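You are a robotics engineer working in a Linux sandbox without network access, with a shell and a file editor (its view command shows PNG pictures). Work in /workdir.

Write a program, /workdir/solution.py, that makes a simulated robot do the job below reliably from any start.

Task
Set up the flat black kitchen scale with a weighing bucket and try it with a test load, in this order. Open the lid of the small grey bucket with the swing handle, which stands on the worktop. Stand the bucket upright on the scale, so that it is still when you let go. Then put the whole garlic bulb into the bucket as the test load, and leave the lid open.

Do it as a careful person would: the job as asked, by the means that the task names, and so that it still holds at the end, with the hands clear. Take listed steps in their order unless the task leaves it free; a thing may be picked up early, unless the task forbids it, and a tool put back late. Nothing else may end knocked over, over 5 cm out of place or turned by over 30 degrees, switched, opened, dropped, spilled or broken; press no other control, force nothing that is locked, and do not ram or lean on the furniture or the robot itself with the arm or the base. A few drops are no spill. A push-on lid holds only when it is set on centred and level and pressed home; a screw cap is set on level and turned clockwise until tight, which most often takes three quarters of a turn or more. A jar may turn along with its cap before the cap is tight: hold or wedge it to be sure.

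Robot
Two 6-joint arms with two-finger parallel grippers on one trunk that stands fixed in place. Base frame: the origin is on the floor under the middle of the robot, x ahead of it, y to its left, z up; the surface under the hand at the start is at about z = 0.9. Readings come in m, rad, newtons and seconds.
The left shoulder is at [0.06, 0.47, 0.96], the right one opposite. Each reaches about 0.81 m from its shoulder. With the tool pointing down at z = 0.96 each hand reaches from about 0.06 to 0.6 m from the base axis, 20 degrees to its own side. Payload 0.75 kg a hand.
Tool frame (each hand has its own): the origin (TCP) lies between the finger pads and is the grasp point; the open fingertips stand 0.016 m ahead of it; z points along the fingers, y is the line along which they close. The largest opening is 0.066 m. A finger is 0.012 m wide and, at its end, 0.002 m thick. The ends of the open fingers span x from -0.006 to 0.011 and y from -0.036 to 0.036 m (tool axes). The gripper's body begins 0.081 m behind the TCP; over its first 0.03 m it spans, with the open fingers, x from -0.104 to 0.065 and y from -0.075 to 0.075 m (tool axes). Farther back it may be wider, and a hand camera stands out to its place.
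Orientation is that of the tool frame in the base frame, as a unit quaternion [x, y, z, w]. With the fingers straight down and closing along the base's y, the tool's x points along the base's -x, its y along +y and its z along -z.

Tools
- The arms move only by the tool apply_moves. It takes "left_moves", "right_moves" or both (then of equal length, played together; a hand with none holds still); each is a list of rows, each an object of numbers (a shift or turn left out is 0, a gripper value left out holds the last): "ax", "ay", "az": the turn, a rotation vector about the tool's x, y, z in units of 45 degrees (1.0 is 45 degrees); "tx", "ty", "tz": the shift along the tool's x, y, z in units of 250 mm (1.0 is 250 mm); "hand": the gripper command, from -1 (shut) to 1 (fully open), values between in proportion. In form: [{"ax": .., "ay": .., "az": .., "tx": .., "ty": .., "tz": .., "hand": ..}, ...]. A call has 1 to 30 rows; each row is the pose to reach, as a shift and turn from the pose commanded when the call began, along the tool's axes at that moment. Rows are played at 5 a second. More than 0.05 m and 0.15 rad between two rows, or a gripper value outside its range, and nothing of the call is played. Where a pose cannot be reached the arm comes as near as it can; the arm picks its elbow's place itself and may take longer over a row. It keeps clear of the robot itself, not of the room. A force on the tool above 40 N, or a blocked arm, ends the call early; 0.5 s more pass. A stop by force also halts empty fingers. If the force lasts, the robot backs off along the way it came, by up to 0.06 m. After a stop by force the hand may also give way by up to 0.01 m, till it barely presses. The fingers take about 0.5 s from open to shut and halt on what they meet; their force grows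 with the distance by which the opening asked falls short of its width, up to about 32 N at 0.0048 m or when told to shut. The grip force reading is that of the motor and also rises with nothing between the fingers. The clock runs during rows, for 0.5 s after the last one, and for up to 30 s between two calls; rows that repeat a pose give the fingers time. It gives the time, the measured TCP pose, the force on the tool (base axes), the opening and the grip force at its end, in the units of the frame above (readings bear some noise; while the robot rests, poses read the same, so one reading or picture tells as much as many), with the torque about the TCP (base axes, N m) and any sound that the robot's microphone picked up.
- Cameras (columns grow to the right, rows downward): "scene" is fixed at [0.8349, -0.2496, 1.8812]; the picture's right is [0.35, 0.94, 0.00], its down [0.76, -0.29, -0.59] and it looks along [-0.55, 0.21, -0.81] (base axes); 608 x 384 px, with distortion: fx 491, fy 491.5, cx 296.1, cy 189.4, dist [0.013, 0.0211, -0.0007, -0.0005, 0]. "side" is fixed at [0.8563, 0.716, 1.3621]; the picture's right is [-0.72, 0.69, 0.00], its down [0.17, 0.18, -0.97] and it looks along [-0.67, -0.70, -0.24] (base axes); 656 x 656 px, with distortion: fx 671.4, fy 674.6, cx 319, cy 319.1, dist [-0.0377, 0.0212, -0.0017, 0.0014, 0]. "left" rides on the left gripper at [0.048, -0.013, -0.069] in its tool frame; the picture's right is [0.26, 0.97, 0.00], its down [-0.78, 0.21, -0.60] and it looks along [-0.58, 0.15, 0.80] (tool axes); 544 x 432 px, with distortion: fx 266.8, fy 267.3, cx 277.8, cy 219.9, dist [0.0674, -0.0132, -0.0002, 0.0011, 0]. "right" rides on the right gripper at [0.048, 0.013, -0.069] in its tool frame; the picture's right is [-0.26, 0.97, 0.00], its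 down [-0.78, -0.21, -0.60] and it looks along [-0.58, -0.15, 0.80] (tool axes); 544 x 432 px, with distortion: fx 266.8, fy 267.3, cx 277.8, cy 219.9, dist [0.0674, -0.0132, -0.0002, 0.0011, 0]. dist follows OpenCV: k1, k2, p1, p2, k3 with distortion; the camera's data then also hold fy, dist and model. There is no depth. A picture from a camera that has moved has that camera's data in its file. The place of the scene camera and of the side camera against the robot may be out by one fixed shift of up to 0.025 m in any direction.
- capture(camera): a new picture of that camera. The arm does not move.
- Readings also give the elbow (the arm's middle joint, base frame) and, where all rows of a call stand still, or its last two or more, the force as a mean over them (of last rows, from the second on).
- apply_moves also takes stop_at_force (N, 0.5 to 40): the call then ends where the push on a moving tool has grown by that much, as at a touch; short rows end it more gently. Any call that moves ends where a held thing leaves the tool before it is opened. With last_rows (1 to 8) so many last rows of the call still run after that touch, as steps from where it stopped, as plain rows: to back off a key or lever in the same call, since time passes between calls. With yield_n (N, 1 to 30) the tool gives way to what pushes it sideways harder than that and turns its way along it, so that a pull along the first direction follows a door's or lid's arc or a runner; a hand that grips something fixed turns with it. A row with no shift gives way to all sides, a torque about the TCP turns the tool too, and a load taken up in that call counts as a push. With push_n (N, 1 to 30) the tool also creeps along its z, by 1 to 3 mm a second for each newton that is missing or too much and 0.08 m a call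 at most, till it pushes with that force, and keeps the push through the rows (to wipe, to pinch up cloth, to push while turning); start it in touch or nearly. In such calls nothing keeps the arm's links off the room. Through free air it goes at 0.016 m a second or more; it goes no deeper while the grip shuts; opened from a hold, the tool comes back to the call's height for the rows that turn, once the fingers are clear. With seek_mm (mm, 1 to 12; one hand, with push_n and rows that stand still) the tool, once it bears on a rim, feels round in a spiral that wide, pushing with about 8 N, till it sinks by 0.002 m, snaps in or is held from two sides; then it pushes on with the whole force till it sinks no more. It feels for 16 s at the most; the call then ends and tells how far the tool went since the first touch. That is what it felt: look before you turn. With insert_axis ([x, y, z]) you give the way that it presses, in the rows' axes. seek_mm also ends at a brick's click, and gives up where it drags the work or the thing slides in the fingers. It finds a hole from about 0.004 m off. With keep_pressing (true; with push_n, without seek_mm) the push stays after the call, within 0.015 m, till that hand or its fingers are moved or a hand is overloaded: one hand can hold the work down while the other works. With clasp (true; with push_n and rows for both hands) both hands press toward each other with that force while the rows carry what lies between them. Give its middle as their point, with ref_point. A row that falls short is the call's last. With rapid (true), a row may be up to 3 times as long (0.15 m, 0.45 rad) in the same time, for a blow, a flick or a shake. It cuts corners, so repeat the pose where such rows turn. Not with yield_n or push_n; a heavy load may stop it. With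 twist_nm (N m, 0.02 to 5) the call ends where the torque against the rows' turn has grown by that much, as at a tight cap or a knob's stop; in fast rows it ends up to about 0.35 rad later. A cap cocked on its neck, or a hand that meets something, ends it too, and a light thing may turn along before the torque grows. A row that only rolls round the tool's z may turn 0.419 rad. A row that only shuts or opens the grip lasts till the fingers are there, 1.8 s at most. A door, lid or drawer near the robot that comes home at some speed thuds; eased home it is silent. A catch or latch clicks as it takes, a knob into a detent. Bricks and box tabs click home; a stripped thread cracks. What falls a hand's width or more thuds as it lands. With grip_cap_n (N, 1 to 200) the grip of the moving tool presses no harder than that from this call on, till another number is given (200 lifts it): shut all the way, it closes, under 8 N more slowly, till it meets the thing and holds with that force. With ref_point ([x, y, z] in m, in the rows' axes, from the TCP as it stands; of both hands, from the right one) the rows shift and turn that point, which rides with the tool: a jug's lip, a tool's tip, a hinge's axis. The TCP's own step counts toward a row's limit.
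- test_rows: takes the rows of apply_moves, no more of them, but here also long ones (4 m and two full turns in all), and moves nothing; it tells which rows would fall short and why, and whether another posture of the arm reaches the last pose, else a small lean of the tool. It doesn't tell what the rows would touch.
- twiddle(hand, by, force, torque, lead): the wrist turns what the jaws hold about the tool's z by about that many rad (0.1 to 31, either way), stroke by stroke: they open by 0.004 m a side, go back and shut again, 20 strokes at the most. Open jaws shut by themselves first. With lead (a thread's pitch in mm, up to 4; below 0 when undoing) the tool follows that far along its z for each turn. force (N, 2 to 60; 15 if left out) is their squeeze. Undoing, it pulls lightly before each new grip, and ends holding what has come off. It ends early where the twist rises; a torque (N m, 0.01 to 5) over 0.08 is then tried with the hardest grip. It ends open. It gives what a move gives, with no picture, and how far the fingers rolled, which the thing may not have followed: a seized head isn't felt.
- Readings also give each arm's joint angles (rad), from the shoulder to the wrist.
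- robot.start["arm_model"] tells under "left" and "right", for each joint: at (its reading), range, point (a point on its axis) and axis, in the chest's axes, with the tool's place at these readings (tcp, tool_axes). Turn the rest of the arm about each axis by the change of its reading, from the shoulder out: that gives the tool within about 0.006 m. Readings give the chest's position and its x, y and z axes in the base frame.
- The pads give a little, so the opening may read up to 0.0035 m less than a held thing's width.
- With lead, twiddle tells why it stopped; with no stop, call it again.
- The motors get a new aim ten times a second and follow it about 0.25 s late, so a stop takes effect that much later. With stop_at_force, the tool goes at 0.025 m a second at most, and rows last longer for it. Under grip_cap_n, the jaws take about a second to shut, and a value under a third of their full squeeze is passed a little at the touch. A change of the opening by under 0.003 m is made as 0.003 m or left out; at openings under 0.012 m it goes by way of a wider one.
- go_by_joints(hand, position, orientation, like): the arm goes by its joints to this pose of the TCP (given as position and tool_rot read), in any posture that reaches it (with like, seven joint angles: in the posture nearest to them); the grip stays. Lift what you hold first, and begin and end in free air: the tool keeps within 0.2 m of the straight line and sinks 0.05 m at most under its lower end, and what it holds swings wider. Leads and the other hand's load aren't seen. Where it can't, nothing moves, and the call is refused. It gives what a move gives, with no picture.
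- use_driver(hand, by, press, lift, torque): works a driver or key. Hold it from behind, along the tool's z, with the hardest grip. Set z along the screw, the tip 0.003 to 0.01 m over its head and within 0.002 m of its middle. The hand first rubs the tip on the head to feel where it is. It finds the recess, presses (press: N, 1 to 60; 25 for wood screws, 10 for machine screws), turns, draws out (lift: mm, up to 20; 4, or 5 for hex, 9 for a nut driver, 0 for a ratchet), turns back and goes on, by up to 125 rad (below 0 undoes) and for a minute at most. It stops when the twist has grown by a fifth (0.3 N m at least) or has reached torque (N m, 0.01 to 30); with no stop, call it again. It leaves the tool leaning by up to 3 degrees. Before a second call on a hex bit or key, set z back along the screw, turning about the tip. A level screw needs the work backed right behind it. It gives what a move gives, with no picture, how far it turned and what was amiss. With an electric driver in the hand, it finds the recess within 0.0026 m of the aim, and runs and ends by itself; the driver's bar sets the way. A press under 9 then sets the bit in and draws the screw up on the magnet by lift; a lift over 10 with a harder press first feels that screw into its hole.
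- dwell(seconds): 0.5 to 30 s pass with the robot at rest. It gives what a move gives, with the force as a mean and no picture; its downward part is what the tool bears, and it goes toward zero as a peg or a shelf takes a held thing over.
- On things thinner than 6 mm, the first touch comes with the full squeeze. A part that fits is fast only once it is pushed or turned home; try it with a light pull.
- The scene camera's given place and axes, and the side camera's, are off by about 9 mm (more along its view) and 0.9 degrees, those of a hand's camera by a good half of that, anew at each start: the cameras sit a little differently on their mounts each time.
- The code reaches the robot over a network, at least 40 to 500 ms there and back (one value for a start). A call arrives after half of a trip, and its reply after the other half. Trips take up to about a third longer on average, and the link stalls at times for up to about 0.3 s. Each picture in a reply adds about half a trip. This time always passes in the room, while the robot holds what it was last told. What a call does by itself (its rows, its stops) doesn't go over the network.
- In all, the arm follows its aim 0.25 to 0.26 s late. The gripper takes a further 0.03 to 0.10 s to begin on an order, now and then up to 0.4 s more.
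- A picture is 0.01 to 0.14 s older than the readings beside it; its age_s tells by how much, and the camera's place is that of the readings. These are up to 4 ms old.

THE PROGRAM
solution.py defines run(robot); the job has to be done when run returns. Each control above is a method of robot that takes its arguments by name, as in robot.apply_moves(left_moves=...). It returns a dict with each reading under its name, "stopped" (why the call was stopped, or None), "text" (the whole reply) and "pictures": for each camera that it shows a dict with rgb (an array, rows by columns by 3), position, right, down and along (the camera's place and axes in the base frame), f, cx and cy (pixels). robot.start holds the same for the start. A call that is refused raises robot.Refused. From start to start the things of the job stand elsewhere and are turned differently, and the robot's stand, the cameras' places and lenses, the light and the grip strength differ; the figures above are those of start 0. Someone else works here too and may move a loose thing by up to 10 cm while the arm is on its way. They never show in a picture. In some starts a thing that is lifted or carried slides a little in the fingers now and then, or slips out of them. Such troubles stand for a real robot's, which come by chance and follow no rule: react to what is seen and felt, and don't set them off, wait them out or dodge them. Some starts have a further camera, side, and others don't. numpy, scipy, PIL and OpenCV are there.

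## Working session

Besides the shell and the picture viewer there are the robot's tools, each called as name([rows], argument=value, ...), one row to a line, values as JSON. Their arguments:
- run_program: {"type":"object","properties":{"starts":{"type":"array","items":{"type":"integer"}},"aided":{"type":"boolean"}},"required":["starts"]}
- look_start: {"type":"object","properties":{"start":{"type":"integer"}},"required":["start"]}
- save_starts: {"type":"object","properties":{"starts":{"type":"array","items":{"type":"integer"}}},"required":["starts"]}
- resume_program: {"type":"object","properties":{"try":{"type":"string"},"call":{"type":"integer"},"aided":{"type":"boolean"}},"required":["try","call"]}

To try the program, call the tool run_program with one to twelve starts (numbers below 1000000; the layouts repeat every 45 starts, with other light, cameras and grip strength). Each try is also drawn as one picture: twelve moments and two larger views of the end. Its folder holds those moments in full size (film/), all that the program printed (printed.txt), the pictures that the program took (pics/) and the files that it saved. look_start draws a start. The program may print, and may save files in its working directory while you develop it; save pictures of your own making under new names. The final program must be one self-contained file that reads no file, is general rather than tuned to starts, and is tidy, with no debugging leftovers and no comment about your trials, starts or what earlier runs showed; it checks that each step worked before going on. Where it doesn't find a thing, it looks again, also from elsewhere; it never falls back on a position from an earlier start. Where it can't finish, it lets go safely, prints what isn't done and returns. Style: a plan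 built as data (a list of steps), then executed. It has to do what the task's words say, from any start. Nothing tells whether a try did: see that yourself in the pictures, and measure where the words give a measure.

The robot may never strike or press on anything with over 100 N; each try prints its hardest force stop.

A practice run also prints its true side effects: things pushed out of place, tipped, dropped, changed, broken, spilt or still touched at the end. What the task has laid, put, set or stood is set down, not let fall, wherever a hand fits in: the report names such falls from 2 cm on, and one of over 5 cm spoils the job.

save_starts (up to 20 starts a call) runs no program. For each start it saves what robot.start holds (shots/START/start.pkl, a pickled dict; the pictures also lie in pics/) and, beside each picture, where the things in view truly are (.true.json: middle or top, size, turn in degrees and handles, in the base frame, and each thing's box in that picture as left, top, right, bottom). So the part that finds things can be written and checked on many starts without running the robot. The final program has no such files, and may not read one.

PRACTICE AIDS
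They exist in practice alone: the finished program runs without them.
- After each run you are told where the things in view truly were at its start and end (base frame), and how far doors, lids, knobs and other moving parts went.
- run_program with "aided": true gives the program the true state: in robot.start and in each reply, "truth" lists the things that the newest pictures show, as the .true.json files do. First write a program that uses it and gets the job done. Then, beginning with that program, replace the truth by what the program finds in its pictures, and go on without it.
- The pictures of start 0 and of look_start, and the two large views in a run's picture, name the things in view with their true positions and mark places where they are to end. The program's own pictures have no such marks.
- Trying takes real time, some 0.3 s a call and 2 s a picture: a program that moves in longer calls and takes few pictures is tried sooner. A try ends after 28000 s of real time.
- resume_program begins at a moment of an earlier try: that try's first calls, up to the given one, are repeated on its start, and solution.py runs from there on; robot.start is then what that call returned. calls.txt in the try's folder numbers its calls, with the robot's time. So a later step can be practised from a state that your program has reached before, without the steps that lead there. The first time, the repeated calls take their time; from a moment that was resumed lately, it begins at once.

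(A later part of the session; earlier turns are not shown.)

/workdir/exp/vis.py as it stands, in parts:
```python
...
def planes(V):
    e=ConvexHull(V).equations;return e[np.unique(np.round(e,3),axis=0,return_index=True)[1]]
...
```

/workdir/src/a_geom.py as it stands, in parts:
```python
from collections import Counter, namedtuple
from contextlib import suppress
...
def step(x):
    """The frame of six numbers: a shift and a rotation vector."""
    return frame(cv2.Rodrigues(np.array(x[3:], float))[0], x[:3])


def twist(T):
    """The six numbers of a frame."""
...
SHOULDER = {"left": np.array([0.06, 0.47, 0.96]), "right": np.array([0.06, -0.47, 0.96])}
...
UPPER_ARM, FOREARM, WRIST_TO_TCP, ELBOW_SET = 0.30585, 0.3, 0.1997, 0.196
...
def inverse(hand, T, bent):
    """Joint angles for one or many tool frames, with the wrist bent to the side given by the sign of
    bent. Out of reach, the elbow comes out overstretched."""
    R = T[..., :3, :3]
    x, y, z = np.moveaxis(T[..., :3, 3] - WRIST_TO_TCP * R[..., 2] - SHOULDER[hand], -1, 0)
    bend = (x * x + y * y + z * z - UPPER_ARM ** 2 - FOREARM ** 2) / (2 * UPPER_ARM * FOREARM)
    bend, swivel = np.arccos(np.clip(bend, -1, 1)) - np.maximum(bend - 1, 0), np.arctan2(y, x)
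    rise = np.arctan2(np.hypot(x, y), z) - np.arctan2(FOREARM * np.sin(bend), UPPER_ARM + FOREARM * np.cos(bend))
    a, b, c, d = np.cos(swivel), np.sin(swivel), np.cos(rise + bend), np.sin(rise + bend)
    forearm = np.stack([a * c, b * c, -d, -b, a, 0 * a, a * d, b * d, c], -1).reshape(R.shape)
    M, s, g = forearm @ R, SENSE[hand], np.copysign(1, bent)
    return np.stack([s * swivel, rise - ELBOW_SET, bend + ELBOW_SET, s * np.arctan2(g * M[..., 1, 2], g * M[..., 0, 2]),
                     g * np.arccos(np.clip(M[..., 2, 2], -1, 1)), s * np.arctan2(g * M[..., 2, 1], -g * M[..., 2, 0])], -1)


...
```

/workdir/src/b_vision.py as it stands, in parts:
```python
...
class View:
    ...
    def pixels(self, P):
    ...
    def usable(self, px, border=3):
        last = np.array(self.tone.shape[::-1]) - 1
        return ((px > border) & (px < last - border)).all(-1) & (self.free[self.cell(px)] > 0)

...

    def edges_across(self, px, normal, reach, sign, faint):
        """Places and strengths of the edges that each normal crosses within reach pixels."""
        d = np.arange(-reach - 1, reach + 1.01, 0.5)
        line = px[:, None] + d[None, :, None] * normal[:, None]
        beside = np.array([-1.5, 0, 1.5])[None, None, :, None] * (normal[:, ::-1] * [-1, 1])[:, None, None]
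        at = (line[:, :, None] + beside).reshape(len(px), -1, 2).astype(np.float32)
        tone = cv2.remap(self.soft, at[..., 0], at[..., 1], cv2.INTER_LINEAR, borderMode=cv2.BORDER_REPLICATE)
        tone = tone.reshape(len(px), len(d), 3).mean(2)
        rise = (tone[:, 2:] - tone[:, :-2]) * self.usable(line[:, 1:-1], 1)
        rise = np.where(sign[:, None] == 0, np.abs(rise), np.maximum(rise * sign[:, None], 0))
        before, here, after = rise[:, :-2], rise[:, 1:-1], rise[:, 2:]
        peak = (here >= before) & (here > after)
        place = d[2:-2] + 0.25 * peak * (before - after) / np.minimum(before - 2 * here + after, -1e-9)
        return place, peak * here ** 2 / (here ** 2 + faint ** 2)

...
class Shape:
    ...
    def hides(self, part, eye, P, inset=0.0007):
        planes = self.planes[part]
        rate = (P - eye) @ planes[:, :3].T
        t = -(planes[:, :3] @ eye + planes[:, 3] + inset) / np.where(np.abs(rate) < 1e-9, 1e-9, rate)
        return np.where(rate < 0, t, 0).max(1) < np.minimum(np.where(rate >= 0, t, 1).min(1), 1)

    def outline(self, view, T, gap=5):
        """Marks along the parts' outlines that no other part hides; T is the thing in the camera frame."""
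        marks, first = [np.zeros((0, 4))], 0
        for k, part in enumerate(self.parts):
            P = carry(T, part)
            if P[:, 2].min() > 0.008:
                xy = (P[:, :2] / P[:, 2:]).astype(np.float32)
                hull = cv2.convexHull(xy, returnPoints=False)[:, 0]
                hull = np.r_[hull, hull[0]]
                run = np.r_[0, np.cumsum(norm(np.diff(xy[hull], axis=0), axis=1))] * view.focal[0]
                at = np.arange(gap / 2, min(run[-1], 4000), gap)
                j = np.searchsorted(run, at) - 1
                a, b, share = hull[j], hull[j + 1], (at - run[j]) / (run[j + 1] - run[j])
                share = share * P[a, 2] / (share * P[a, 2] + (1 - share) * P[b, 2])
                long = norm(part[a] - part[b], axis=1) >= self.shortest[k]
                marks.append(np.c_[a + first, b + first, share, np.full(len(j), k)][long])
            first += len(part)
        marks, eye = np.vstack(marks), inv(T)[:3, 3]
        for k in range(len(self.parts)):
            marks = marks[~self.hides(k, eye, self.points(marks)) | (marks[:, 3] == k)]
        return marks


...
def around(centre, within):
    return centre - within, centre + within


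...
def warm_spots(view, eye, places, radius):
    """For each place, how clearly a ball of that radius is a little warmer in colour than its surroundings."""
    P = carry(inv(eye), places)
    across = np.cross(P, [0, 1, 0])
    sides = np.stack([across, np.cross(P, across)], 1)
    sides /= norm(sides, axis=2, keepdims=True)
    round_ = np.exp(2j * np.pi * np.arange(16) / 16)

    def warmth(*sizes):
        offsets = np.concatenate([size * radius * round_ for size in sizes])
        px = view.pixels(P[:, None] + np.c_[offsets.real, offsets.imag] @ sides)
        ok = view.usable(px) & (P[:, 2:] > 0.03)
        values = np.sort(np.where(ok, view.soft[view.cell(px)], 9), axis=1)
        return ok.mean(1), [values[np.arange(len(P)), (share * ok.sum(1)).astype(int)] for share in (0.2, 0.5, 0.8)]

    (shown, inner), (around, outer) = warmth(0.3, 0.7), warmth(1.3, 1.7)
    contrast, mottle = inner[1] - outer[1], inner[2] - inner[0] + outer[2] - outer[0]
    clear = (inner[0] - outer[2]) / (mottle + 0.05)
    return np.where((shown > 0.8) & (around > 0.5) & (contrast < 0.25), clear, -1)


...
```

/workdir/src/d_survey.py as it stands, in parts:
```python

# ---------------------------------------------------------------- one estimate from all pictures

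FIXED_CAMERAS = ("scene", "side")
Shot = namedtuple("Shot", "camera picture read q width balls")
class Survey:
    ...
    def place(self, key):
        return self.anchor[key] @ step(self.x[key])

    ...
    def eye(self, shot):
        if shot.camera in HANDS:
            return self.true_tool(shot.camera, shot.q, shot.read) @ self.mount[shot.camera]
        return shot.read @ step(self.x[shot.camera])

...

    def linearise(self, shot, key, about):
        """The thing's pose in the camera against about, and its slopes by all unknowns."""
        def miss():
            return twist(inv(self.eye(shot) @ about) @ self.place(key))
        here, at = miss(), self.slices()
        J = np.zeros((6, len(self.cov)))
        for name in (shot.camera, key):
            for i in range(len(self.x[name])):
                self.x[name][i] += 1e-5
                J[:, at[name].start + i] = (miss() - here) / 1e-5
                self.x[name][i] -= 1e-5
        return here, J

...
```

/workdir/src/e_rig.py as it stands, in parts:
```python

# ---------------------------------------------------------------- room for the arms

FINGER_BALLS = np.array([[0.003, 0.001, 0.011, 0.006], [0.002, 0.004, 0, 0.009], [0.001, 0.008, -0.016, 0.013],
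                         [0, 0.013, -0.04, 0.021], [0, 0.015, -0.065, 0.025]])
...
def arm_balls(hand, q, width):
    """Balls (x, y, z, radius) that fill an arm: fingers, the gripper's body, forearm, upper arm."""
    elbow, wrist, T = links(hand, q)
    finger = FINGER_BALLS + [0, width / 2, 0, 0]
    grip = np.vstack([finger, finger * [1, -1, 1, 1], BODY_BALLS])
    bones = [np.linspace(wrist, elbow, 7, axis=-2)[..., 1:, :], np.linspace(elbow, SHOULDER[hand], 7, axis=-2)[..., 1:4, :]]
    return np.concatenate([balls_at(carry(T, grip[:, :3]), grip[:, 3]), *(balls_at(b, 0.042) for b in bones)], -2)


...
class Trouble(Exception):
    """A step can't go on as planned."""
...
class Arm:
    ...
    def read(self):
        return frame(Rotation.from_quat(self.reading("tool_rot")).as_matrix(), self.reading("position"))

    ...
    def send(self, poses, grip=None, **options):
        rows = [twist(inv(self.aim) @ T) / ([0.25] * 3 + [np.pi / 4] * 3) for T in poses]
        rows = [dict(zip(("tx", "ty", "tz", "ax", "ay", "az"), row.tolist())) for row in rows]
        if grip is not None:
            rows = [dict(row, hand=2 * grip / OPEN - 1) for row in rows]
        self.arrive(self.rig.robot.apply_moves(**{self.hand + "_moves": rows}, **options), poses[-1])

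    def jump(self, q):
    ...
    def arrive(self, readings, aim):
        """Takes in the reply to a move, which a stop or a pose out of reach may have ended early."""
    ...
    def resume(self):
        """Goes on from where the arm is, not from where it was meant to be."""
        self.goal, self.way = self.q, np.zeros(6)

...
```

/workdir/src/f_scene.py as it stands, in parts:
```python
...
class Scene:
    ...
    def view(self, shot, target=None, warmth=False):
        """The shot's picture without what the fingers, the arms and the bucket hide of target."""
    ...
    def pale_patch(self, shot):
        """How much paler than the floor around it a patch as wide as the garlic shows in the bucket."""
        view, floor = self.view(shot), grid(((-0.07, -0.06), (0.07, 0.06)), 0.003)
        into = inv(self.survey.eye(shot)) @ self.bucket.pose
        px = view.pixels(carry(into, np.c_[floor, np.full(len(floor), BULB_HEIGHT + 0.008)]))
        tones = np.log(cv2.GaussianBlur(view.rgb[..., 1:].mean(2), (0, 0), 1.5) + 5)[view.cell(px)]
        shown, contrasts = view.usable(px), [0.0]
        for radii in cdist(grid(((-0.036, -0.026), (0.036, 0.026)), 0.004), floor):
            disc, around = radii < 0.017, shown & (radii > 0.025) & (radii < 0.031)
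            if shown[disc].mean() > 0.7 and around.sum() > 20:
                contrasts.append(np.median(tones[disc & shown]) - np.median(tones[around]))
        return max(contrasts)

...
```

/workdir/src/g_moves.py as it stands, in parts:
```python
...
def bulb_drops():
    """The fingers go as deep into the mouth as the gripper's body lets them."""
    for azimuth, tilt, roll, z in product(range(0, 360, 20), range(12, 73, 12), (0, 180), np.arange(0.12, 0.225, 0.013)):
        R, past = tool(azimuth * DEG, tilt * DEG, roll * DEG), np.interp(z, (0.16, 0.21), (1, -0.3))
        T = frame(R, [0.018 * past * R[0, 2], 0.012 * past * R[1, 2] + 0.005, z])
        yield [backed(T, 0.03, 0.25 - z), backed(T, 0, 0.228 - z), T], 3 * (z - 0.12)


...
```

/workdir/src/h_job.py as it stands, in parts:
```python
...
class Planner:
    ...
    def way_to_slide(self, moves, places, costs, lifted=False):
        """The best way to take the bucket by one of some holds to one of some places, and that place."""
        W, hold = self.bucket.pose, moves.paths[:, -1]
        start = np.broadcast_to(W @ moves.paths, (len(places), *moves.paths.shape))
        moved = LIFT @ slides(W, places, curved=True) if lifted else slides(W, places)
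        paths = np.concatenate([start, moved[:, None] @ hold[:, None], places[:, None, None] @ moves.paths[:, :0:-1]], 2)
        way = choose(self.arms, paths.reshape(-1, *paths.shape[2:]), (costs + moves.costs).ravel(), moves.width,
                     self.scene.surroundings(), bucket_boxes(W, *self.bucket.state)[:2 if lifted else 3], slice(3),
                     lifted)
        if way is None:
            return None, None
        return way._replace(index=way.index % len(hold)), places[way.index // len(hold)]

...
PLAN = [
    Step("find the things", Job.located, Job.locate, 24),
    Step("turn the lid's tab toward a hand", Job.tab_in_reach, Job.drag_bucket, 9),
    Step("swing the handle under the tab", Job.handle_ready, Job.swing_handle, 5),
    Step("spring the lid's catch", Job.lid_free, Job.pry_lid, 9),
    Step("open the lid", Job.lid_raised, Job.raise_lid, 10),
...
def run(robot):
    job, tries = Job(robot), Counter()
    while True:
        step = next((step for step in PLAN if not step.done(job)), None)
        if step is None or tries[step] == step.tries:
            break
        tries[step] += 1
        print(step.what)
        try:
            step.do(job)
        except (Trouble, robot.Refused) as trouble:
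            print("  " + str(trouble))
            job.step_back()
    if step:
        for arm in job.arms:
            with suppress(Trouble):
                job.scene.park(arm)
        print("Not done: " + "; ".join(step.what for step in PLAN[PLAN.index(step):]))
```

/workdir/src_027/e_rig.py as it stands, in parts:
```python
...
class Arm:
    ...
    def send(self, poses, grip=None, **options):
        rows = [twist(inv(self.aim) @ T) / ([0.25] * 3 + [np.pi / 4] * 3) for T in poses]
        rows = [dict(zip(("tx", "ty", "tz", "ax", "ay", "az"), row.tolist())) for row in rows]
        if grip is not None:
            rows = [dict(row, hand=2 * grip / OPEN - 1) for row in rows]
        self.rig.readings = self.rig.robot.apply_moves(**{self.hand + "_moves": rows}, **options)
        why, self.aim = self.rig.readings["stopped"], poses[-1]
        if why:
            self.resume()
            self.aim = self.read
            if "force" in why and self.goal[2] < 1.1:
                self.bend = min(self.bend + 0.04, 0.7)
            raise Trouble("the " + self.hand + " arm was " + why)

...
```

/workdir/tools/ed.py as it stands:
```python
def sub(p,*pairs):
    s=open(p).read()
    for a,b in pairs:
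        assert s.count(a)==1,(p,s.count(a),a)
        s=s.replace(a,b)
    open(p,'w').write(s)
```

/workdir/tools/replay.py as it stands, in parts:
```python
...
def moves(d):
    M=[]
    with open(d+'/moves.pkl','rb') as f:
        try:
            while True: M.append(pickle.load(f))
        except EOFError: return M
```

```bash
cd /workdir && cp -r src src_034 && python3 - <<'E'
import re,glob
exec(open('tools/ed.py').read())
for p in glob.glob('src/[a-g]_*.py'):
    s=open(p).read();s=re.sub(r'\bstep\(','motion(',s);open(p,'w').write(s)
sub('src/a_geom.py',
('from collections import Counter, namedtuple','''"""Opens the small bucket's lid, stands the bucket on the kitchen scale and puts the garlic into it.

The things are found by fitting their outlines to the pictures, and the same fits tell how far the
arms are off their readings. The job itself is the list PLAN at the end: the first step whose result
isn't seen is carried out, again and again, till none is left.
"""

from collections import Counter, namedtuple'''),
('''    return np.stack([s * swivel, rise - ELBOW_SET, bend + ELBOW_SET, s * np.arctan2(g * M[..., 1, 2], g * M[..., 0, 2]),
                     g * np.arccos(np.clip(M[..., 2, 2], -1, 1)), s * np.arctan2(g * M[..., 2, 1], -g * M[..., 2, 0])], -1)
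''','''    wrist = [s * np.arctan2(g * M[..., 1, 2], g * M[..., 0, 2]), g * np.arccos(np.clip(M[..., 2, 2], -1, 1)),
             s * np.arctan2(g * M[..., 2, 1], -g * M[..., 2, 0])]
    return np.stack([s * swivel, rise - ELBOW_SET, bend + ELBOW_SET, *wrist], -1)
'''))
sub('src/b_vision.py',
('''    def edges_across(self, px, normal, reach, sign, faint):
        """Places and strengths of the edges that each normal crosses within reach pixels."""
        d = np.arange(-reach - 1, reach + 1.01, 0.5)
        line = px''','''    def edges_across(self, px, normal, span, sign, faint):
        """Places and strengths of the edges that each normal crosses within span pixels."""
        d = np.arange(-span - 1, span + 1.01, 0.5)
        across = px'''),
('(line[:, :, None] + beside)','(across[:, :, None] + beside)'),
('self.usable(line[:, 1:-1], 1)','self.usable(across[:, 1:-1], 1)'),
('''        rate = (P - eye) @ planes[:, :3].T
        t = -(planes[:, :3] @ eye + planes[:, 3] + inset) / np.where(np.abs(rate) < 1e-9, 1e-9, rate)
        return np.where(rate < 0, t, 0).max(1) < np.minimum(np.where(rate >= 0, t, 1).min(1), 1)
''','''        slope = (P - eye) @ planes[:, :3].T
        t = -(planes[:, :3] @ eye + planes[:, 3] + inset) / np.where(np.abs(slope) < 1e-9, 1e-9, slope)
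        return np.where(slope < 0, t, 0).max(1) < np.minimum(np.where(slope >= 0, t, 1).min(1), 1)
'''),
('''                run = np.r_[0, np.cumsum(norm(np.diff(xy[hull], axis=0), axis=1))] * view.focal[0]
                at = np.arange(gap / 2, min(run[-1], 4000), gap)
                j = np.searchsorted(run, at) - 1
                a, b, share = hull[j], hull[j + 1], (at - run[j]) / (run[j + 1] - run[j])
''','''                length = np.r_[0, np.cumsum(norm(np.diff(xy[hull], axis=0), axis=1))] * view.focal[0]
                at = np.arange(gap / 2, min(length[-1], 4000), gap)
                j = np.searchsorted(length, at) - 1
                a, b, share = hull[j], hull[j + 1], (at - length[j]) / (length[j + 1] - length[j])
'''),
('(shown, inner), (around, outer) =','(shown, inner), (ringed, outer) ='),
('(around > 0.5)','(ringed > 0.5)'))
sub('src/d_survey.py',
('\n# ---------------------------------------------------------------- one','\n\n# ---------------------------------------------------------------- one'),
('''    def linearise(self, shot, key, about):
        """The thing's pose in the camera against about, and its slopes by all unknowns."""
        def miss():
            return twist(inv(self.eye(shot) @ about) @ self.place(key))''','''    def linearise(self, shot, key, seen):
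        """The thing's pose in the camera against seen, and its slopes by all unknowns."""
        def miss():
            return twist(inv(self.eye(shot) @ seen) @ self.place(key))'''))
sub('src/e_rig.py',
('\n# ---------------------------------------------------------------- room','\n\n# ---------------------------------------------------------------- room'),
('''    bones = [np.linspace(wrist, elbow, 7, axis=-2)[..., 1:, :], np.linspace(elbow, SHOULDER[hand], 7, axis=-2)[..., 1:4, :]]
''','''    bones = [np.linspace(wrist, elbow, 7, axis=-2)[..., 1:, :],
             np.linspace(elbow, SHOULDER[hand], 7, axis=-2)[..., 1:4, :]]
'''),
('''        self.arrive(self.rig.robot.apply_moves(**{self.hand + "_moves": rows}, **options), poses[-1])
''','''        try:
            readings = self.rig.robot.apply_moves(**{self.hand + "_moves": rows}, **options)
        except self.rig.robot.Refused as why:
            self.resume()
            raise Trouble("the " + self.hand + " arm refused a move: " + str(why)) from None
        self.arrive(readings, poses[-1])
'''))
sub('src/f_scene.py',
('''            disc, around = radii < 0.017, shown & (radii > 0.025) & (radii < 0.031)
            if shown[disc].mean() > 0.7 and around.sum() > 20:
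                contrasts.append(np.median(tones[disc & shown]) - np.median(tones[around]))''',
'''            disc, border = radii < 0.017, shown & (radii > 0.025) & (radii < 0.031)
            if shown[disc].mean() > 0.7 and border.sum() > 20:
                contrasts.append(np.median(tones[disc & shown]) - np.median(tones[border]))'''))
sub('src/g_moves.py',
('''    for azimuth, tilt, roll, z in product(range(0, 360, 20), range(12, 73, 12), (0, 180), np.arange(0.12, 0.225, 0.013)):
''','''    heights = np.arange(0.12, 0.225, 0.013)
    for azimuth, tilt, roll, z in product(range(0, 360, 20), range(12, 73, 12), (0, 180), heights):
'''))
sub('src/h_job.py',
('''        paths = np.concatenate([start, moved[:, None] @ hold[:, None], places[:, None, None] @ moves.paths[:, :0:-1]], 2)
''','''        leave = places[:, None, None] @ moves.paths[:, :0:-1]
        paths = np.concatenate([start, moved[:, None] @ hold[:, None], leave], 2)
'''),
('except (Trouble, robot.Refused) as trouble:','except Trouble as trouble:'),
('"Not done: " + "; ".join(step.what for step in PLAN[PLAN.index(step):]))','"Not done, or not seen to be done: " + "; ".join(left.what for left in PLAN[PLAN.index(step):]))'))
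E
grep -n "\bstep(" src/h_job.py exp/dev.py exp/inject.py tools/t_plan.py tools/mock.py; FINAL=1 ./mk.sh; awk 'length>120{print FILENAME":"FNR": "length}' src/*.py; cat tools/t_plan.py | head -60
```

```text
exec(open('tools/lib2.py').read())
import io,contextlib
LOG=[]
class Fake:
    def __init__(s): s.start={'pictures':{'scene':0}}
def put(R,h,q,w):
    T=forward(h,q);R.update({h+'_position':T[:3,3],h+'_tool_rot':Rotation.from_matrix(T[:3,:3]).as_quat(),h+'_joint angles':np.insert(q,2,0),h+'_width':w})
def init(s,robot):
    s.readings={};s.survey=Survey();s.fixed=['scene']
    for h in HANDS:
        put(s.readings,h,np.array([0,-.335,1.587,0,1.9,0]),.066);k=SENSE[h];a,r=unit([-.578,-k*.155,.801]),unit([-k*.259,.966,0]);r=unit(r-a*(a@r));s.survey.mount[h]=frame(np.column_stack([r,np.cross(a,r),a]),[.047,k*.0132,-.0695])
    s.arms={h:Arm(s,h) for h in HANDS}
Rig.__init__=init;Rig.shoot=lambda s,c:None
def play(s,path,pace=.04,rest=0,grip=None,**o):
    if path[-1][4]*s.goal[4]<0: LOG.append('~')
    s.goal=path[-1];put(s.rig.readings,s.hand,s.goal,s.width if grip is None else grip)
Arm.play=play;Arm.jump=lambda s,q:None
Arm.grip=lambda s,w,**o:put(s.rig.readings,s.hand,s.goal,w if w or not o else .054 if o['grip_cap_n']<100 else .012)
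def watch(s,t,shot,states=None):
    if states and STEP[0] in('swing_handle','pry_lid','raise_lid'): t.state=states[-1]
    return True
Scene.watch=watch;Job.see_hold=lambda s,a:True;Job.check_catch=lambda s,a:setattr(s.bucket,'state',(max(AJAR,s.bucket.state[0]),s.bucket.state[1]));Scene.watch_garlic=Scene.pale_patch=lambda s,*a:True
STEP=[0];ap=Job.approach
NAMES={id(SWINGS):'A',id(PRIES):'B',id(LIFTS):'C',id(LID_PINCHES):'D',id(HANDLE_PINCHES[BACK]):'E',id(HANDLE_PINCHES[FRONT]):'Ef'}
def approach(s,m,w):
    if w: LOG.append('%s%s%s(%.2f%s)'%(NAMES[id(m)],w.arm.hand[0],'+-'[int(w.q[0,4]<0)],w.merit,' e%.2f'%w.q[:,2].min() if m is LID_PINCHES else ''))
    return ap(s,m,w)
Job.approach=approach
def go(W,S,g):
    job=Job(Fake());sc=job.scene;sc.site=S[:2,3];sc.expect(sc.scale,S);sc.expect(sc.bucket,W);sc.garlic=g;job.calibrated=True;tries=Counter();del LOG[:]
    while True:
        st=next((x for x in PLAN if not x.done(job)),None)
        if st is None: return True
        if tries[st.what]==4: return False
        tries[st.what]+=1;STEP[0]=st.do.__name__;job.states=[job.bucket.state]
        try:
            if STEP[0]=='load_garlic':
                a=job.planner.way_to_grasp(job.bucket.pose);b=a and job.planner.way_to_drop(job.bucket.pose,a)
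                if b: LOG.append('F(%.2f) G(%.2f z%.3f)'%(a.merit,b.merit,DROPS.paths[b.index,2,2,3]))
            if STEP[0]=='check_result':
                a=job.planner.way_to(PEEKS);LOG.append('P'+(a.arm.hand[0]+'%.2f'%a.merit if a else '?'))
            st.do(job)
            if STEP[0] in('drag_bucket','carry_bucket'): P=job.bucket.pose;LOG.append('->%.2f,%.2f,%d'%(*(P[:2,3]-sc.site),heading(P[:3,1])/DEG))
        except Trouble as t: LOG.append('!'+str(t))
rng=np.random.default_rng(int(sys.argv[3]) if len(sys.argv)>3 else 0)
for s in range(int(sys.argv[1]),int(sys.argv[2])):
    d,T=shot(s%35);c=T['food waste caddy'];W=standing(*c['centre'][:2],(c['yaw']+180)*DEG,.9);S=standing(*T['kitchen scale pan']['top'][:2],0,.9);g=np.r_[T['garlic bulb']['centre'][:2],.92]
    if s>=35:
        while True:
            X=standing(*(W[:2,3]+rng.uniform(-.07,.07,2)),rng.uniform(0,7),.9);o=X[:2,3]-S[:2,3]
            if -.16<o[0]<.13 and -.33<o[1]<-.165: break
        W=X;g[:2]+=rng.uniform(-.05,.05,2);g[1]=max(g[1],S[1,3]+.12)
    t=time.time();ok=go(W,S,g);print(s,'OK' if ok else 'FAIL','tab%d'%(heading(W[:3,1])/DEG),*LOG,'%ds'%(time.time()-t),flush=True)
```

run_program(starts=[90,91,92,93,94,95,96,97,98,99,100,101])

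```text
start 90: the program ran to its end; ended at 389 s after 181 calls; force stops 0; side effects: none; picture: runs/035_start90/film.png
truly, at the start (base frame, m): food waste caddy lid middle [0.403, -0.137, 1.065], turned to -0.0 degrees (shut 0.0, open 108.0); food waste caddy middle [0.403, -0.138, 0.979], turned -175.0 degrees; kitchen scale pan top [0.512, 0.055, 0.918], turned -90.0 degrees; garlic bulb middle [0.347, 0.232, 0.926], turned -18.0 degrees; dish brush middle [0.378, -0.6, 0.92], turned -90.0 degrees; food waste caddy handle middle [0.409, -0.213, 1.025], turned to -94.0 degrees (shut -94.0, open 94.0); green bean middle [0.556, -0.482, 0.929], turned 22.0 degrees; green bean middle [0.536, -0.507, 0.908], turned 88.0 degrees; green bean middle [0.547, -0.513, 0.908], turned -92.0 degrees; green bean middle [0.561, -0.523, 0.924], turned -152.0 degrees; green bean middle [0.579, -0.499, 0.933], turned 24.0 degrees; baby corn middle [0.57, -0.378, 0.925], turned 19.0 degrees; green bean middle [0.565, -0.507, 0.915], turned 126.0 degrees; green bean middle [0.56, -0.504, 0.908], turned 97.0 degrees; baby corn middle [0.541, -0.361, 0.911], turned -85.0 degrees; green bean middle [0.573, -0.543, 0.921], turned 16.0 degrees
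truly, at the end (base frame, m): food waste caddy lid middle [0.54, -0.04, 1.144], turned to 108.0 degrees (shut 0.0, open 108.0); food waste caddy middle [0.515, 0.055, 0.997], turned -165.0 degrees; kitchen scale pan top [0.512, 0.055, 0.918], turned -90.0 degrees; garlic bulb middle [0.472, 0.062, 0.941], turned -134.0 degrees; dish brush middle [0.378, -0.6, 0.92], turned -90.0 degrees; green bean middle [0.556, -0.482, 0.929], turned 22.0 degrees; green bean middle [0.536, -0.507, 0.908], turned 88.0 degrees; green bean middle [0.547, -0.513, 0.908], turned -92.0 degrees; green bean middle [0.561, -0.523, 0.924], turned -152.0 degrees; green bean middle [0.579, -0.499, 0.933], turned 24.0 degrees; baby corn middle [0.57, -0.378, 0.925], turned 19.0 degrees; green bean middle [0.565, -0.507, 0.915], turned 126.0 degrees; green bean middle [0.56, -0.504, 0.908], turned 97.0 degrees; baby corn middle [0.541, -0.361, 0.911], turned -85.0 degrees; green bean middle [0.573, -0.543, 0.921], turned 16.0 degrees; green bean middle [0.58, -0.532, 0.93], turned -139.0 degrees
truly, parts that move: food waste caddy lid turns from 0 (shut) to 108 (open) degrees: -0 at the start, -0 to 108 on the way, 108 at the end; food waste caddy handle turns from -94 (shut) to 94 (open) degrees: -94 at the start, -94 to 94 on the way, 94 at the end; kitchen scale tare button slides from 0 (shut) to 2 (open) mm: -0 at the start, -0 to -0 on the way, -0 at the end; kettle switch turns from 0 (shut) to 14 (open) degrees: 0 at the start, 0 to 0 on the way, 0 at the end; kettle lid turns from 0 (shut) to 82 (open) degrees: -0 at the start, -0 to -0 on the way, -0 at the end
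find the things
turn the lid's tab toward a hand
swing the handle under the tab
spring the lid's catch
open the lid
turn the lid toward a hand that reaches the scale
stand the bucket on the scale
put the garlic into the bucket
check the result and clear the hands

start 91: the program ran to its end; ended at 475 s after 191 calls; force stops 0; side effects: none; picture: runs/035_start91/film.png
truly, at the start (base frame, m): food waste caddy lid middle [0.509, -0.068, 1.065], turned to -0.0 degrees (shut 0.0, open 108.0); food waste caddy middle [0.509, -0.069, 0.979], turned -180.0 degrees; kitchen scale pan top [0.662, 0.205, 0.918], turned -90.0 degrees; garlic bulb middle [0.695, 0.434, 0.926], turned -95.0 degrees; dish brush middle [0.528, -0.45, 0.92], turned -90.0 degrees; food waste caddy handle middle [0.509, -0.144, 1.025], turned to -94.0 degrees (shut -94.0, open 94.0); tea towel middle [0.526, -0.75, 0.903], its own corners [[0.412, -0.917, 0.901], [0.417, -0.915, 0.903], [0.416, -0.908, 0.904], [0.416, -0.904, 0.906]], 27% lying open
truly, at the end (base frame, m): food waste caddy lid middle [0.639, 0.297, 1.144], turned to 108.0 degrees (shut 0.0, open 108.0); food waste caddy middle [0.662, 0.203, 0.997], turned 14.0 degrees; kitchen scale pan top [0.662, 0.205, 0.918], turned -90.0 degrees; garlic bulb middle [0.674, 0.23, 0.942], turned 45.0 degrees; dish brush middle [0.528, -0.45, 0.92], turned -90.0 degrees; tea towel middle [0.526, -0.75, 0.903], its own corners [[0.412, -0.917, 0.901], [0.417, -0.915, 0.903], [0.416, -0.908, 0.904], [0.416, -0.904, 0.906]], 27% lying open
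truly, parts that move: food waste caddy lid turns from 0 (shut) to 108 (open) degrees: -0 at the start, -0 to 108 on the way, 108 at the end; food waste caddy handle turns from -94 (shut) to 94 (open) degrees: -94 at the start, -94 to 94 on the way, 94 at the end; kitchen scale tare button slides from 0 (shut) to 2 (open) mm: -0 at the start, -0 to -0 on the way, -0 at the end; tap spout turns from 0 (shut) to 60 (open) degrees: 0 at the start, 0 to 0 on the way, 0 at the end; tap lever turns from 0 (shut) to 40 (open) degrees: 0 at the start, 0 to 0 on the way, 0 at the end; top kitchen unit drawer slides from 0 (shut) to 643 (open) mm: 0 at the start, 0 to 0 on the way, 0 at the end; kettle switch turns from 0 (shut) to 14 (open) degrees: 0 at the start, 0 to 0 on the way, 0 at the end; kettle lid turns from 0 (shut) to 82 (open) degrees: -0 at the start, -0 to -0 on the way, -0 at the end
find the things
turn the lid's tab toward a hand
turn the lid's tab toward a hand
swing the handle under the tab
spring the lid's catch
open the lid
turn the lid toward a hand that reaches the scale
stand the bucket on the scale
put the garlic into the bucket
check the result and clear the hands

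start 92: the program ran to its end; ended at 356 s after 173 calls; force stops 0; side effects: none; picture: runs/035_start92/film.png
truly, at the start (base frame, m): food waste caddy lid middle [0.539, -0.187, 1.065], turned to -0.0 degrees (shut 0.0, open 108.0); food waste caddy middle [0.539, -0.186, 0.979], turned -18.0 degrees; kitchen scale pan top [0.512, 0.055, 0.918], turned -90.0 degrees; garlic bulb middle [0.397, 0.193, 0.926], turned 136.0 degrees; dish brush middle [0.378, -0.6, 0.92], turned -90.0 degrees; green bean middle [0.556, -0.482, 0.929], turned 22.0 degrees; green bean middle [0.536, -0.507, 0.908], turned 88.0 degrees; green bean middle [0.547, -0.513, 0.908], turned -92.0 degrees; green bean middle [0.561, -0.523, 0.924], turned -152.0 degrees; green bean middle [0.579, -0.499, 0.933], turned 24.0 degrees; baby corn middle [0.57, -0.378, 0.925], turned 19.0 degrees; baby corn middle [0.541, -0.361, 0.911], turned -85.0 degrees; green bean middle [0.565, -0.507, 0.915], turned 126.0 degrees; green bean middle [0.56, -0.504, 0.908], turned 97.0 degrees; baby corn middle [0.578, -0.394, 0.922], turned 12.0 degrees; green bean middle [0.573, -0.543, 0.921], turned 16.0 degrees
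truly, at the end (base frame, m): food waste caddy lid middle [0.514, 0.149, 1.144], turned to 108.0 degrees (shut 0.0, open 108.0); food waste caddy middle [0.513, 0.051, 0.997], turned -1.0 degrees; kitchen scale pan top [0.512, 0.055, 0.918], turned -90.0 degrees; garlic bulb middle [0.496, 0.063, 0.942], turned 169.0 degrees; dish brush middle [0.378, -0.6, 0.92], turned -90.0 degrees; green bean middle [0.556, -0.482, 0.929], turned 22.0 degrees; green bean middle [0.536, -0.507, 0.908], turned 88.0 degrees; green bean middle [0.547, -0.513, 0.908], turned -92.0 degrees; green bean middle [0.561, -0.523, 0.924], turned -152.0 degrees; green bean middle [0.579, -0.499, 0.933], turned 24.0 degrees; baby corn middle [0.57, -0.378, 0.925], turned 19.0 degrees; baby corn middle [0.541, -0.361, 0.911], turned -85.0 degrees; green bean middle [0.565, -0.507, 0.915], turned 126.0 degrees; green bean middle [0.56, -0.504, 0.908], turned 97.0 degrees; baby corn middle [0.578, -0.394, 0.922], turned 12.0 degrees; green bean middle [0.573, -0.543, 0.921], turned 16.0 degrees
truly, parts that move: food waste caddy lid turns from 0 (shut) to 108 (open) degrees: -0 at the start, -0 to 108 on the way, 108 at the end; food waste caddy handle turns from -94 (shut) to 94 (open) degrees: -94 at the start, -94 to 94 on the way, 94 at the end; kitchen scale tare button slides from 0 (shut) to 2 (open) mm: -0 at the start, -0 to -0 on the way, -0 at the end; top kitchen unit drawer slides from 0 (shut) to 643 (open) mm: 0 at the start, 0 to 0 on the way, 0 at the end; kettle switch turns from 0 (shut) to 14 (open) degrees: 0 at the start, 0 to 0 on the way, 0 at the end; kettle lid turns from 0 (shut) to 82 (open) degrees: -0 at the start, -0 to -0 on the way, -0 at the end
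find the things
swing the handle under the tab
spring the lid's catch
open the lid
turn the lid toward a hand that reaches the scale
stand the bucket on the scale
put the garlic into the bucket
check the result and clear the hands

start 93: the program ran to its end; ended at 405 s after 168 calls; force stops 0; side effects: none; picture: runs/035_start93/film.png
truly, at the start (base frame, m): food waste caddy lid middle [0.44, -0.166, 1.065], turned to -0.0 degrees (shut 0.0, open 108.0); food waste caddy middle [0.441, -0.165, 0.979], turned -29.0 degrees; kitchen scale pan top [0.562, 0.105, 0.918], turned -90.0 degrees; garlic bulb middle [0.622, 0.325, 0.926], turned 159.0 degrees; dish brush middle [0.428, -0.55, 0.92], turned -90.0 degrees; green bean middle [0.586, -0.457, 0.908], turned 88.0 degrees; green bean middle [0.606, -0.432, 0.929], turned 22.0 degrees; green bean middle [0.597, -0.463, 0.908], turned -92.0 degrees; green bean middle [0.611, -0.473, 0.924], turned -152.0 degrees; green bean middle [0.629, -0.449, 0.933], turned 24.0 degrees; green bean middle [0.623, -0.493, 0.921], turned 16.0 degrees; green bean middle [0.623, -0.501, 0.92], turned 18.0 degrees; green bean middle [0.61, -0.454, 0.908], turned 97.0 degrees; green bean middle [0.615, -0.457, 0.915], turned 126.0 degrees; green bean middle [0.63, -0.482, 0.93], turned -139.0 degrees; green bean middle [0.631, -0.483, 0.922], turned 12.0 degrees
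truly, at the end (base frame, m): food waste caddy lid middle [0.568, 0.202, 1.144], turned to 108.0 degrees (shut 0.0, open 108.0); food waste caddy middle [0.566, 0.104, 0.997], turned -1.0 degrees; kitchen scale pan top [0.562, 0.105, 0.918], turned -90.0 degrees; garlic bulb middle [0.602, 0.133, 0.943], turned 109.0 degrees; dish brush middle [0.428, -0.55, 0.92], turned -90.0 degrees; green bean middle [0.586, -0.457, 0.908], turned 88.0 degrees; green bean middle [0.606, -0.432, 0.929], turned 22.0 degrees; green bean middle [0.597, -0.463, 0.908], turned -92.0 degrees; green bean middle [0.611, -0.473, 0.924], turned -152.0 degrees; green bean middle [0.629, -0.449, 0.933], turned 24.0 degrees; green bean middle [0.623, -0.493, 0.921], turned 16.0 degrees; green bean middle [0.623, -0.501, 0.92], turned 18.0 degrees; green bean middle [0.61, -0.454, 0.908], turned 97.0 degrees; green bean middle [0.615, -0.457, 0.915], turned 126.0 degrees; green bean middle [0.63, -0.482, 0.93], turned -139.0 degrees; green bean middle [0.631, -0.483, 0.922], turned 12.0 degrees
truly, parts that move: food waste caddy lid turns from 0 (shut) to 108 (open) degrees: -0 at the start, -0 to 108 on the way, 108 at the end; food waste caddy handle turns from -94 (shut) to 94 (open) degrees: -94 at the start, -94 to 94 on the way, 94 at the end; kitchen scale tare button slides from 0 (shut) to 2 (open) mm: -0 at the start, -0 to -0 on the way, -0 at the end; top kitchen unit drawer slides from 0 (shut) to 643 (open) mm: 0 at the start, 0 to 0 on the way, 0 at the end; kettle switch turns from 0 (shut) to 14 (open) degrees: 0 at the start, 0 to 0 on the way, 0 at the end; kettle lid turns from 0 (shut) to 82 (open) degrees: -0 at the start, -0 to -0 on the way, -0 at the end; tap lever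 turns from 0 (shut) to 40 (open) degrees: 0 at the start, 0 to 0 on the way, 0 at the end
find the things
swing the handle under the tab
spring the lid's catch
open the lid
turn the lid toward a hand that reaches the scale
stand the bucket on the scale
put the garlic into the bucket
check the result and clear the hands

start 94: the program ran to its end; ended at 422 s after 199 calls; force stops 0; side effects: none; picture: runs/035_start94/film.png
truly, at the start (base frame, m): food waste caddy lid middle [0.602, -0.179, 1.065], turned to -0.0 degrees (shut 0.0, open 108.0); food waste caddy middle [0.602, -0.18, 0.979], turned 174.0 degrees; kitchen scale pan top [0.512, 0.055, 0.918], turned -90.0 degrees; garlic bulb middle [0.316, 0.274, 0.926], turned 38.0 degrees; dish brush middle [0.378, -0.6, 0.92], turned -90.0 degrees; green bean middle [0.556, -0.482, 0.929], turned 22.0 degrees; green bean middle [0.536, -0.507, 0.908], turned 88.0 degrees; green bean middle [0.547, -0.513, 0.908], turned -92.0 degrees; green bean middle [0.561, -0.523, 0.924], turned -152.0 degrees; green bean middle [0.579, -0.499, 0.933], turned 24.0 degrees; baby corn middle [0.57, -0.378, 0.925], turned 19.0 degrees; green bean middle [0.565, -0.507, 0.915], turned 126.0 degrees; green bean middle [0.56, -0.504, 0.908], turned 97.0 degrees; baby corn middle [0.541, -0.361, 0.911], turned -85.0 degrees; green bean middle [0.573, -0.543, 0.921], turned 16.0 degrees; green bean middle [0.58, -0.532, 0.93], turned -139.0 degrees
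truly, at the end (base frame, m): food waste caddy lid middle [0.537, -0.037, 1.144], turned to 108.0 degrees (shut 0.0, open 108.0); food waste caddy middle [0.511, 0.058, 0.997], turned -165.0 degrees; kitchen scale pan top [0.512, 0.055, 0.918], turned -90.0 degrees; garlic bulb middle [0.474, 0.07, 0.943], turned -151.0 degrees; dish brush middle [0.378, -0.6, 0.92], turned -90.0 degrees; green bean middle [0.556, -0.482, 0.929], turned 22.0 degrees; green bean middle [0.536, -0.507, 0.908], turned 88.0 degrees; green bean middle [0.547, -0.513, 0.908], turned -92.0 degrees; green bean middle [0.561, -0.523, 0.924], turned -152.0 degrees; green bean middle [0.579, -0.499, 0.933], turned 24.0 degrees; baby corn middle [0.57, -0.378, 0.925], turned 19.0 degrees; green bean middle [0.565, -0.507, 0.915], turned 126.0 degrees; green bean middle [0.56, -0.504, 0.908], turned 97.0 degrees; baby corn middle [0.541, -0.361, 0.911], turned -85.0 degrees; green bean middle [0.573, -0.543, 0.921], turned 16.0 degrees; green bean middle [0.58, -0.532, 0.93], turned -139.0 degrees
truly, parts that move: food waste caddy lid turns from 0 (shut) to 108 (open) degrees: -0 at the start, -0 to 108 on the way, 108 at the end; food waste caddy handle turns from -94 (shut) to 94 (open) degrees: -94 at the start, -94 to 94 on the way, 94 at the end; kitchen scale tare button slides from 0 (shut) to 2 (open) mm: -0 at the start, -0 to -0 on the way, -0 at the end; kettle switch turns from 0 (shut) to 14 (open) degrees: 0 at the start, 0 to 0 on the way, 0 at the end; top kitchen unit drawer slides from 0 (shut) to 643 (open) mm: 0 at the start, 0 to 0 on the way, 0 at the end; kettle lid turns from 0 (shut) to 82 (open) degrees: -0 at the start, -0 to -0 on the way, -0 at the end; second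 kitchen unit drawer slides from 0 (shut) to 643 (open) mm: 0 at the start, 0 to 0 on the way, 0 at the end
find the things
turn the lid's tab toward a hand
swing the handle under the tab
spring the lid's catch
open the lid
turn the lid toward a hand that reaches the scale
stand the bucket on the scale
put the garlic into the bucket
check the result and clear the hands

start 95: the program ran to its end; ended at 429 s after 187 calls; force stops 0; side effects: none; picture: runs/035_start95/film.png
truly, at the start (base frame, m): food waste caddy lid middle [0.605, -0.186, 1.065], turned to -0.0 degrees (shut 0.0, open 108.0); food waste caddy middle [0.605, -0.187, 0.979], turned 166.0 degrees; kitchen scale pan top [0.562, 0.005, 0.918], turned -90.0 degrees; garlic bulb middle [0.492, 0.289, 0.926], turned -119.0 degrees; dish brush middle [0.428, -0.65, 0.92], turned -90.0 degrees; food waste caddy handle middle [0.586, -0.259, 1.025], turned to -94.0 degrees (shut -94.0, open 94.0); green bean middle [0.606, -0.532, 0.929], turned 22.0 degrees; baby corn middle [0.591, -0.411, 0.911], turned -85.0 degrees; green bean middle [0.586, -0.557, 0.908], turned 88.0 degrees; baby corn middle [0.62, -0.428, 0.925], turned 19.0 degrees; baby corn middle [0.604, -0.408, 0.917], turned -84.0 degrees; green bean middle [0.597, -0.563, 0.908], turned -92.0 degrees; baby corn middle [0.628, -0.444, 0.922], turned 12.0 degrees; green bean middle [0.611, -0.573, 0.924], turned -152.0 degrees; green bean middle [0.629, -0.549, 0.933], turned 24.0 degrees; baby corn middle [0.617, -0.394, 0.91], turned -62.0 degrees
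truly, at the end (base frame, m): food waste caddy lid middle [0.587, -0.09, 1.144], turned to 108.0 degrees (shut 0.0, open 108.0); food waste caddy middle [0.562, 0.004, 0.997], turned -165.0 degrees; kitchen scale pan top [0.562, 0.005, 0.918], turned -90.0 degrees; garlic bulb middle [0.535, 0.023, 0.938], turned -25.0 degrees; dish brush middle [0.428, -0.65, 0.92], turned -90.0 degrees; green bean middle [0.606, -0.532, 0.929], turned 22.0 degrees; baby corn middle [0.591, -0.411, 0.911], turned -85.0 degrees; green bean middle [0.586, -0.557, 0.908], turned 88.0 degrees; baby corn middle [0.62, -0.428, 0.925], turned 19.0 degrees; baby corn middle [0.604, -0.408, 0.917], turned -84.0 degrees; green bean middle [0.597, -0.563, 0.908], turned -92.0 degrees; baby corn middle [0.628, -0.444, 0.922], turned 12.0 degrees; green bean middle [0.611, -0.573, 0.924], turned -152.0 degrees; green bean middle [0.629, -0.549, 0.933], turned 24.0 degrees; baby corn middle [0.617, -0.394, 0.91], turned -62.0 degrees; green bean middle [0.61, -0.554, 0.908], turned 97.0 degrees
truly, parts that move: food waste caddy lid turns from 0 (shut) to 108 (open) degrees: -0 at the start, -0 to 108 on the way, 108 at the end; food waste caddy handle turns from -94 (shut) to 94 (open) degrees: -94 at the start, -94 to 94 on the way, 94 at the end; kitchen scale tare button slides from 0 (shut) to 2 (open) mm: -0 at the start, -0 to -0 on the way, -0 at the end; kettle switch turns from 0 (shut) to 14 (open) degrees: 0 at the start, 0 to 0 on the way, 0 at the end; kettle lid turns from 0 (shut) to 82 (open) degrees: -0 at the start, -0 to -0 on the way, -0 at the end; tap spout turns from 0 (shut) to 60 (open) degrees: 0 at the start, 0 to 0 on the way, 0 at the end
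find the things
turn the lid's tab toward a hand
swing the handle under the tab
spring the lid's catch
open the lid
turn the lid toward a hand that reaches the scale
stand the bucket on the scale
put the garlic into the bucket
check the result and clear the hands

start 96: the program ran to its end; ended at 306 s after 148 calls; force stops 0; side effects: none; picture: runs/035_start96/film.png
truly, at the start (base frame, m): food waste caddy lid middle [0.385, -0.059, 1.065], turned to -0.0 degrees (shut 0.0, open 108.0); food waste caddy middle [0.385, -0.058, 0.979], turned 1.0 degrees; kitchen scale pan top [0.512, 0.155, 0.918], turned -90.0 degrees; garlic bulb middle [0.525, 0.395, 0.926], turned 40.0 degrees; dish brush middle [0.378, -0.5, 0.92], turned -90.0 degrees; green bean middle [0.536, -0.407, 0.908], turned 88.0 degrees; green bean middle [0.561, -0.423, 0.924], turned -152.0 degrees; green bean middle [0.556, -0.382, 0.929], turned 22.0 degrees; green bean middle [0.547, -0.413, 0.908], turned -92.0 degrees; green bean middle [0.573, -0.451, 0.92], turned 18.0 degrees; green bean middle [0.573, -0.443, 0.921], turned 16.0 degrees; green bean middle [0.579, -0.399, 0.933], turned 24.0 degrees; green bean middle [0.58, -0.432, 0.93], turned -139.0 degrees; green bean middle [0.565, -0.407, 0.915], turned 126.0 degrees; green bean middle [0.581, -0.433, 0.922], turned 12.0 degrees; green bean middle [0.56, -0.404, 0.908], turned 97.0 degrees
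truly, at the end (base frame, m): food waste caddy lid middle [0.515, 0.253, 1.144], turned to 108.0 degrees (shut 0.0, open 108.0); food waste caddy middle [0.514, 0.156, 0.997], turned 0.0 degrees; kitchen scale pan top [0.512, 0.155, 0.918], turned -90.0 degrees; garlic bulb middle [0.531, 0.168, 0.948], turned -79.0 degrees; dish brush middle [0.378, -0.5, 0.92], turned -90.0 degrees; green bean middle [0.536, -0.407, 0.908], turned 88.0 degrees; green bean middle [0.561, -0.423, 0.924], turned -152.0 degrees; green bean middle [0.556, -0.382, 0.929], turned 22.0 degrees; green bean middle [0.547, -0.413, 0.908], turned -92.0 degrees; green bean middle [0.573, -0.451, 0.92], turned 18.0 degrees; green bean middle [0.573, -0.443, 0.921], turned 16.0 degrees; green bean middle [0.579, -0.399, 0.933], turned 24.0 degrees; green bean middle [0.58, -0.432, 0.93], turned -139.0 degrees; green bean middle [0.565, -0.407, 0.915], turned 126.0 degrees; green bean middle [0.581, -0.433, 0.922], turned 12.0 degrees; green bean middle [0.56, -0.404, 0.908], turned 97.0 degrees
truly, parts that move: food waste caddy lid turns from 0 (shut) to 108 (open) degrees: -0 at the start, -0 to 108 on the way, 108 at the end; food waste caddy handle turns from -94 (shut) to 94 (open) degrees: -94 at the start, -94 to 94 on the way, 94 at the end; kitchen scale tare button slides from 0 (shut) to 2 (open) mm: -0 at the start, -0 to -0 on the way, -0 at the end; top kitchen unit drawer slides from 0 (shut) to 643 (open) mm: 0 at the start, 0 to 0 on the way, 0 at the end; kettle lid turns from 0 (shut) to 82 (open) degrees: -0 at the start, -0 to -0 on the way, -0 at the end; kettle switch turns from 0 (shut) to 14 (open) degrees: 0 at the start, 0 to 0 on the way, 0 at the end
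find the things
swing the handle under the tab
spring the lid's catch
open the lid
stand the bucket on the scale
put the garlic into the bucket
check the result and clear the hands

start 97: the program ran to its end; ended at 310 s after 149 calls; force stops 0; side effects: none; picture: runs/035_start97/film.png
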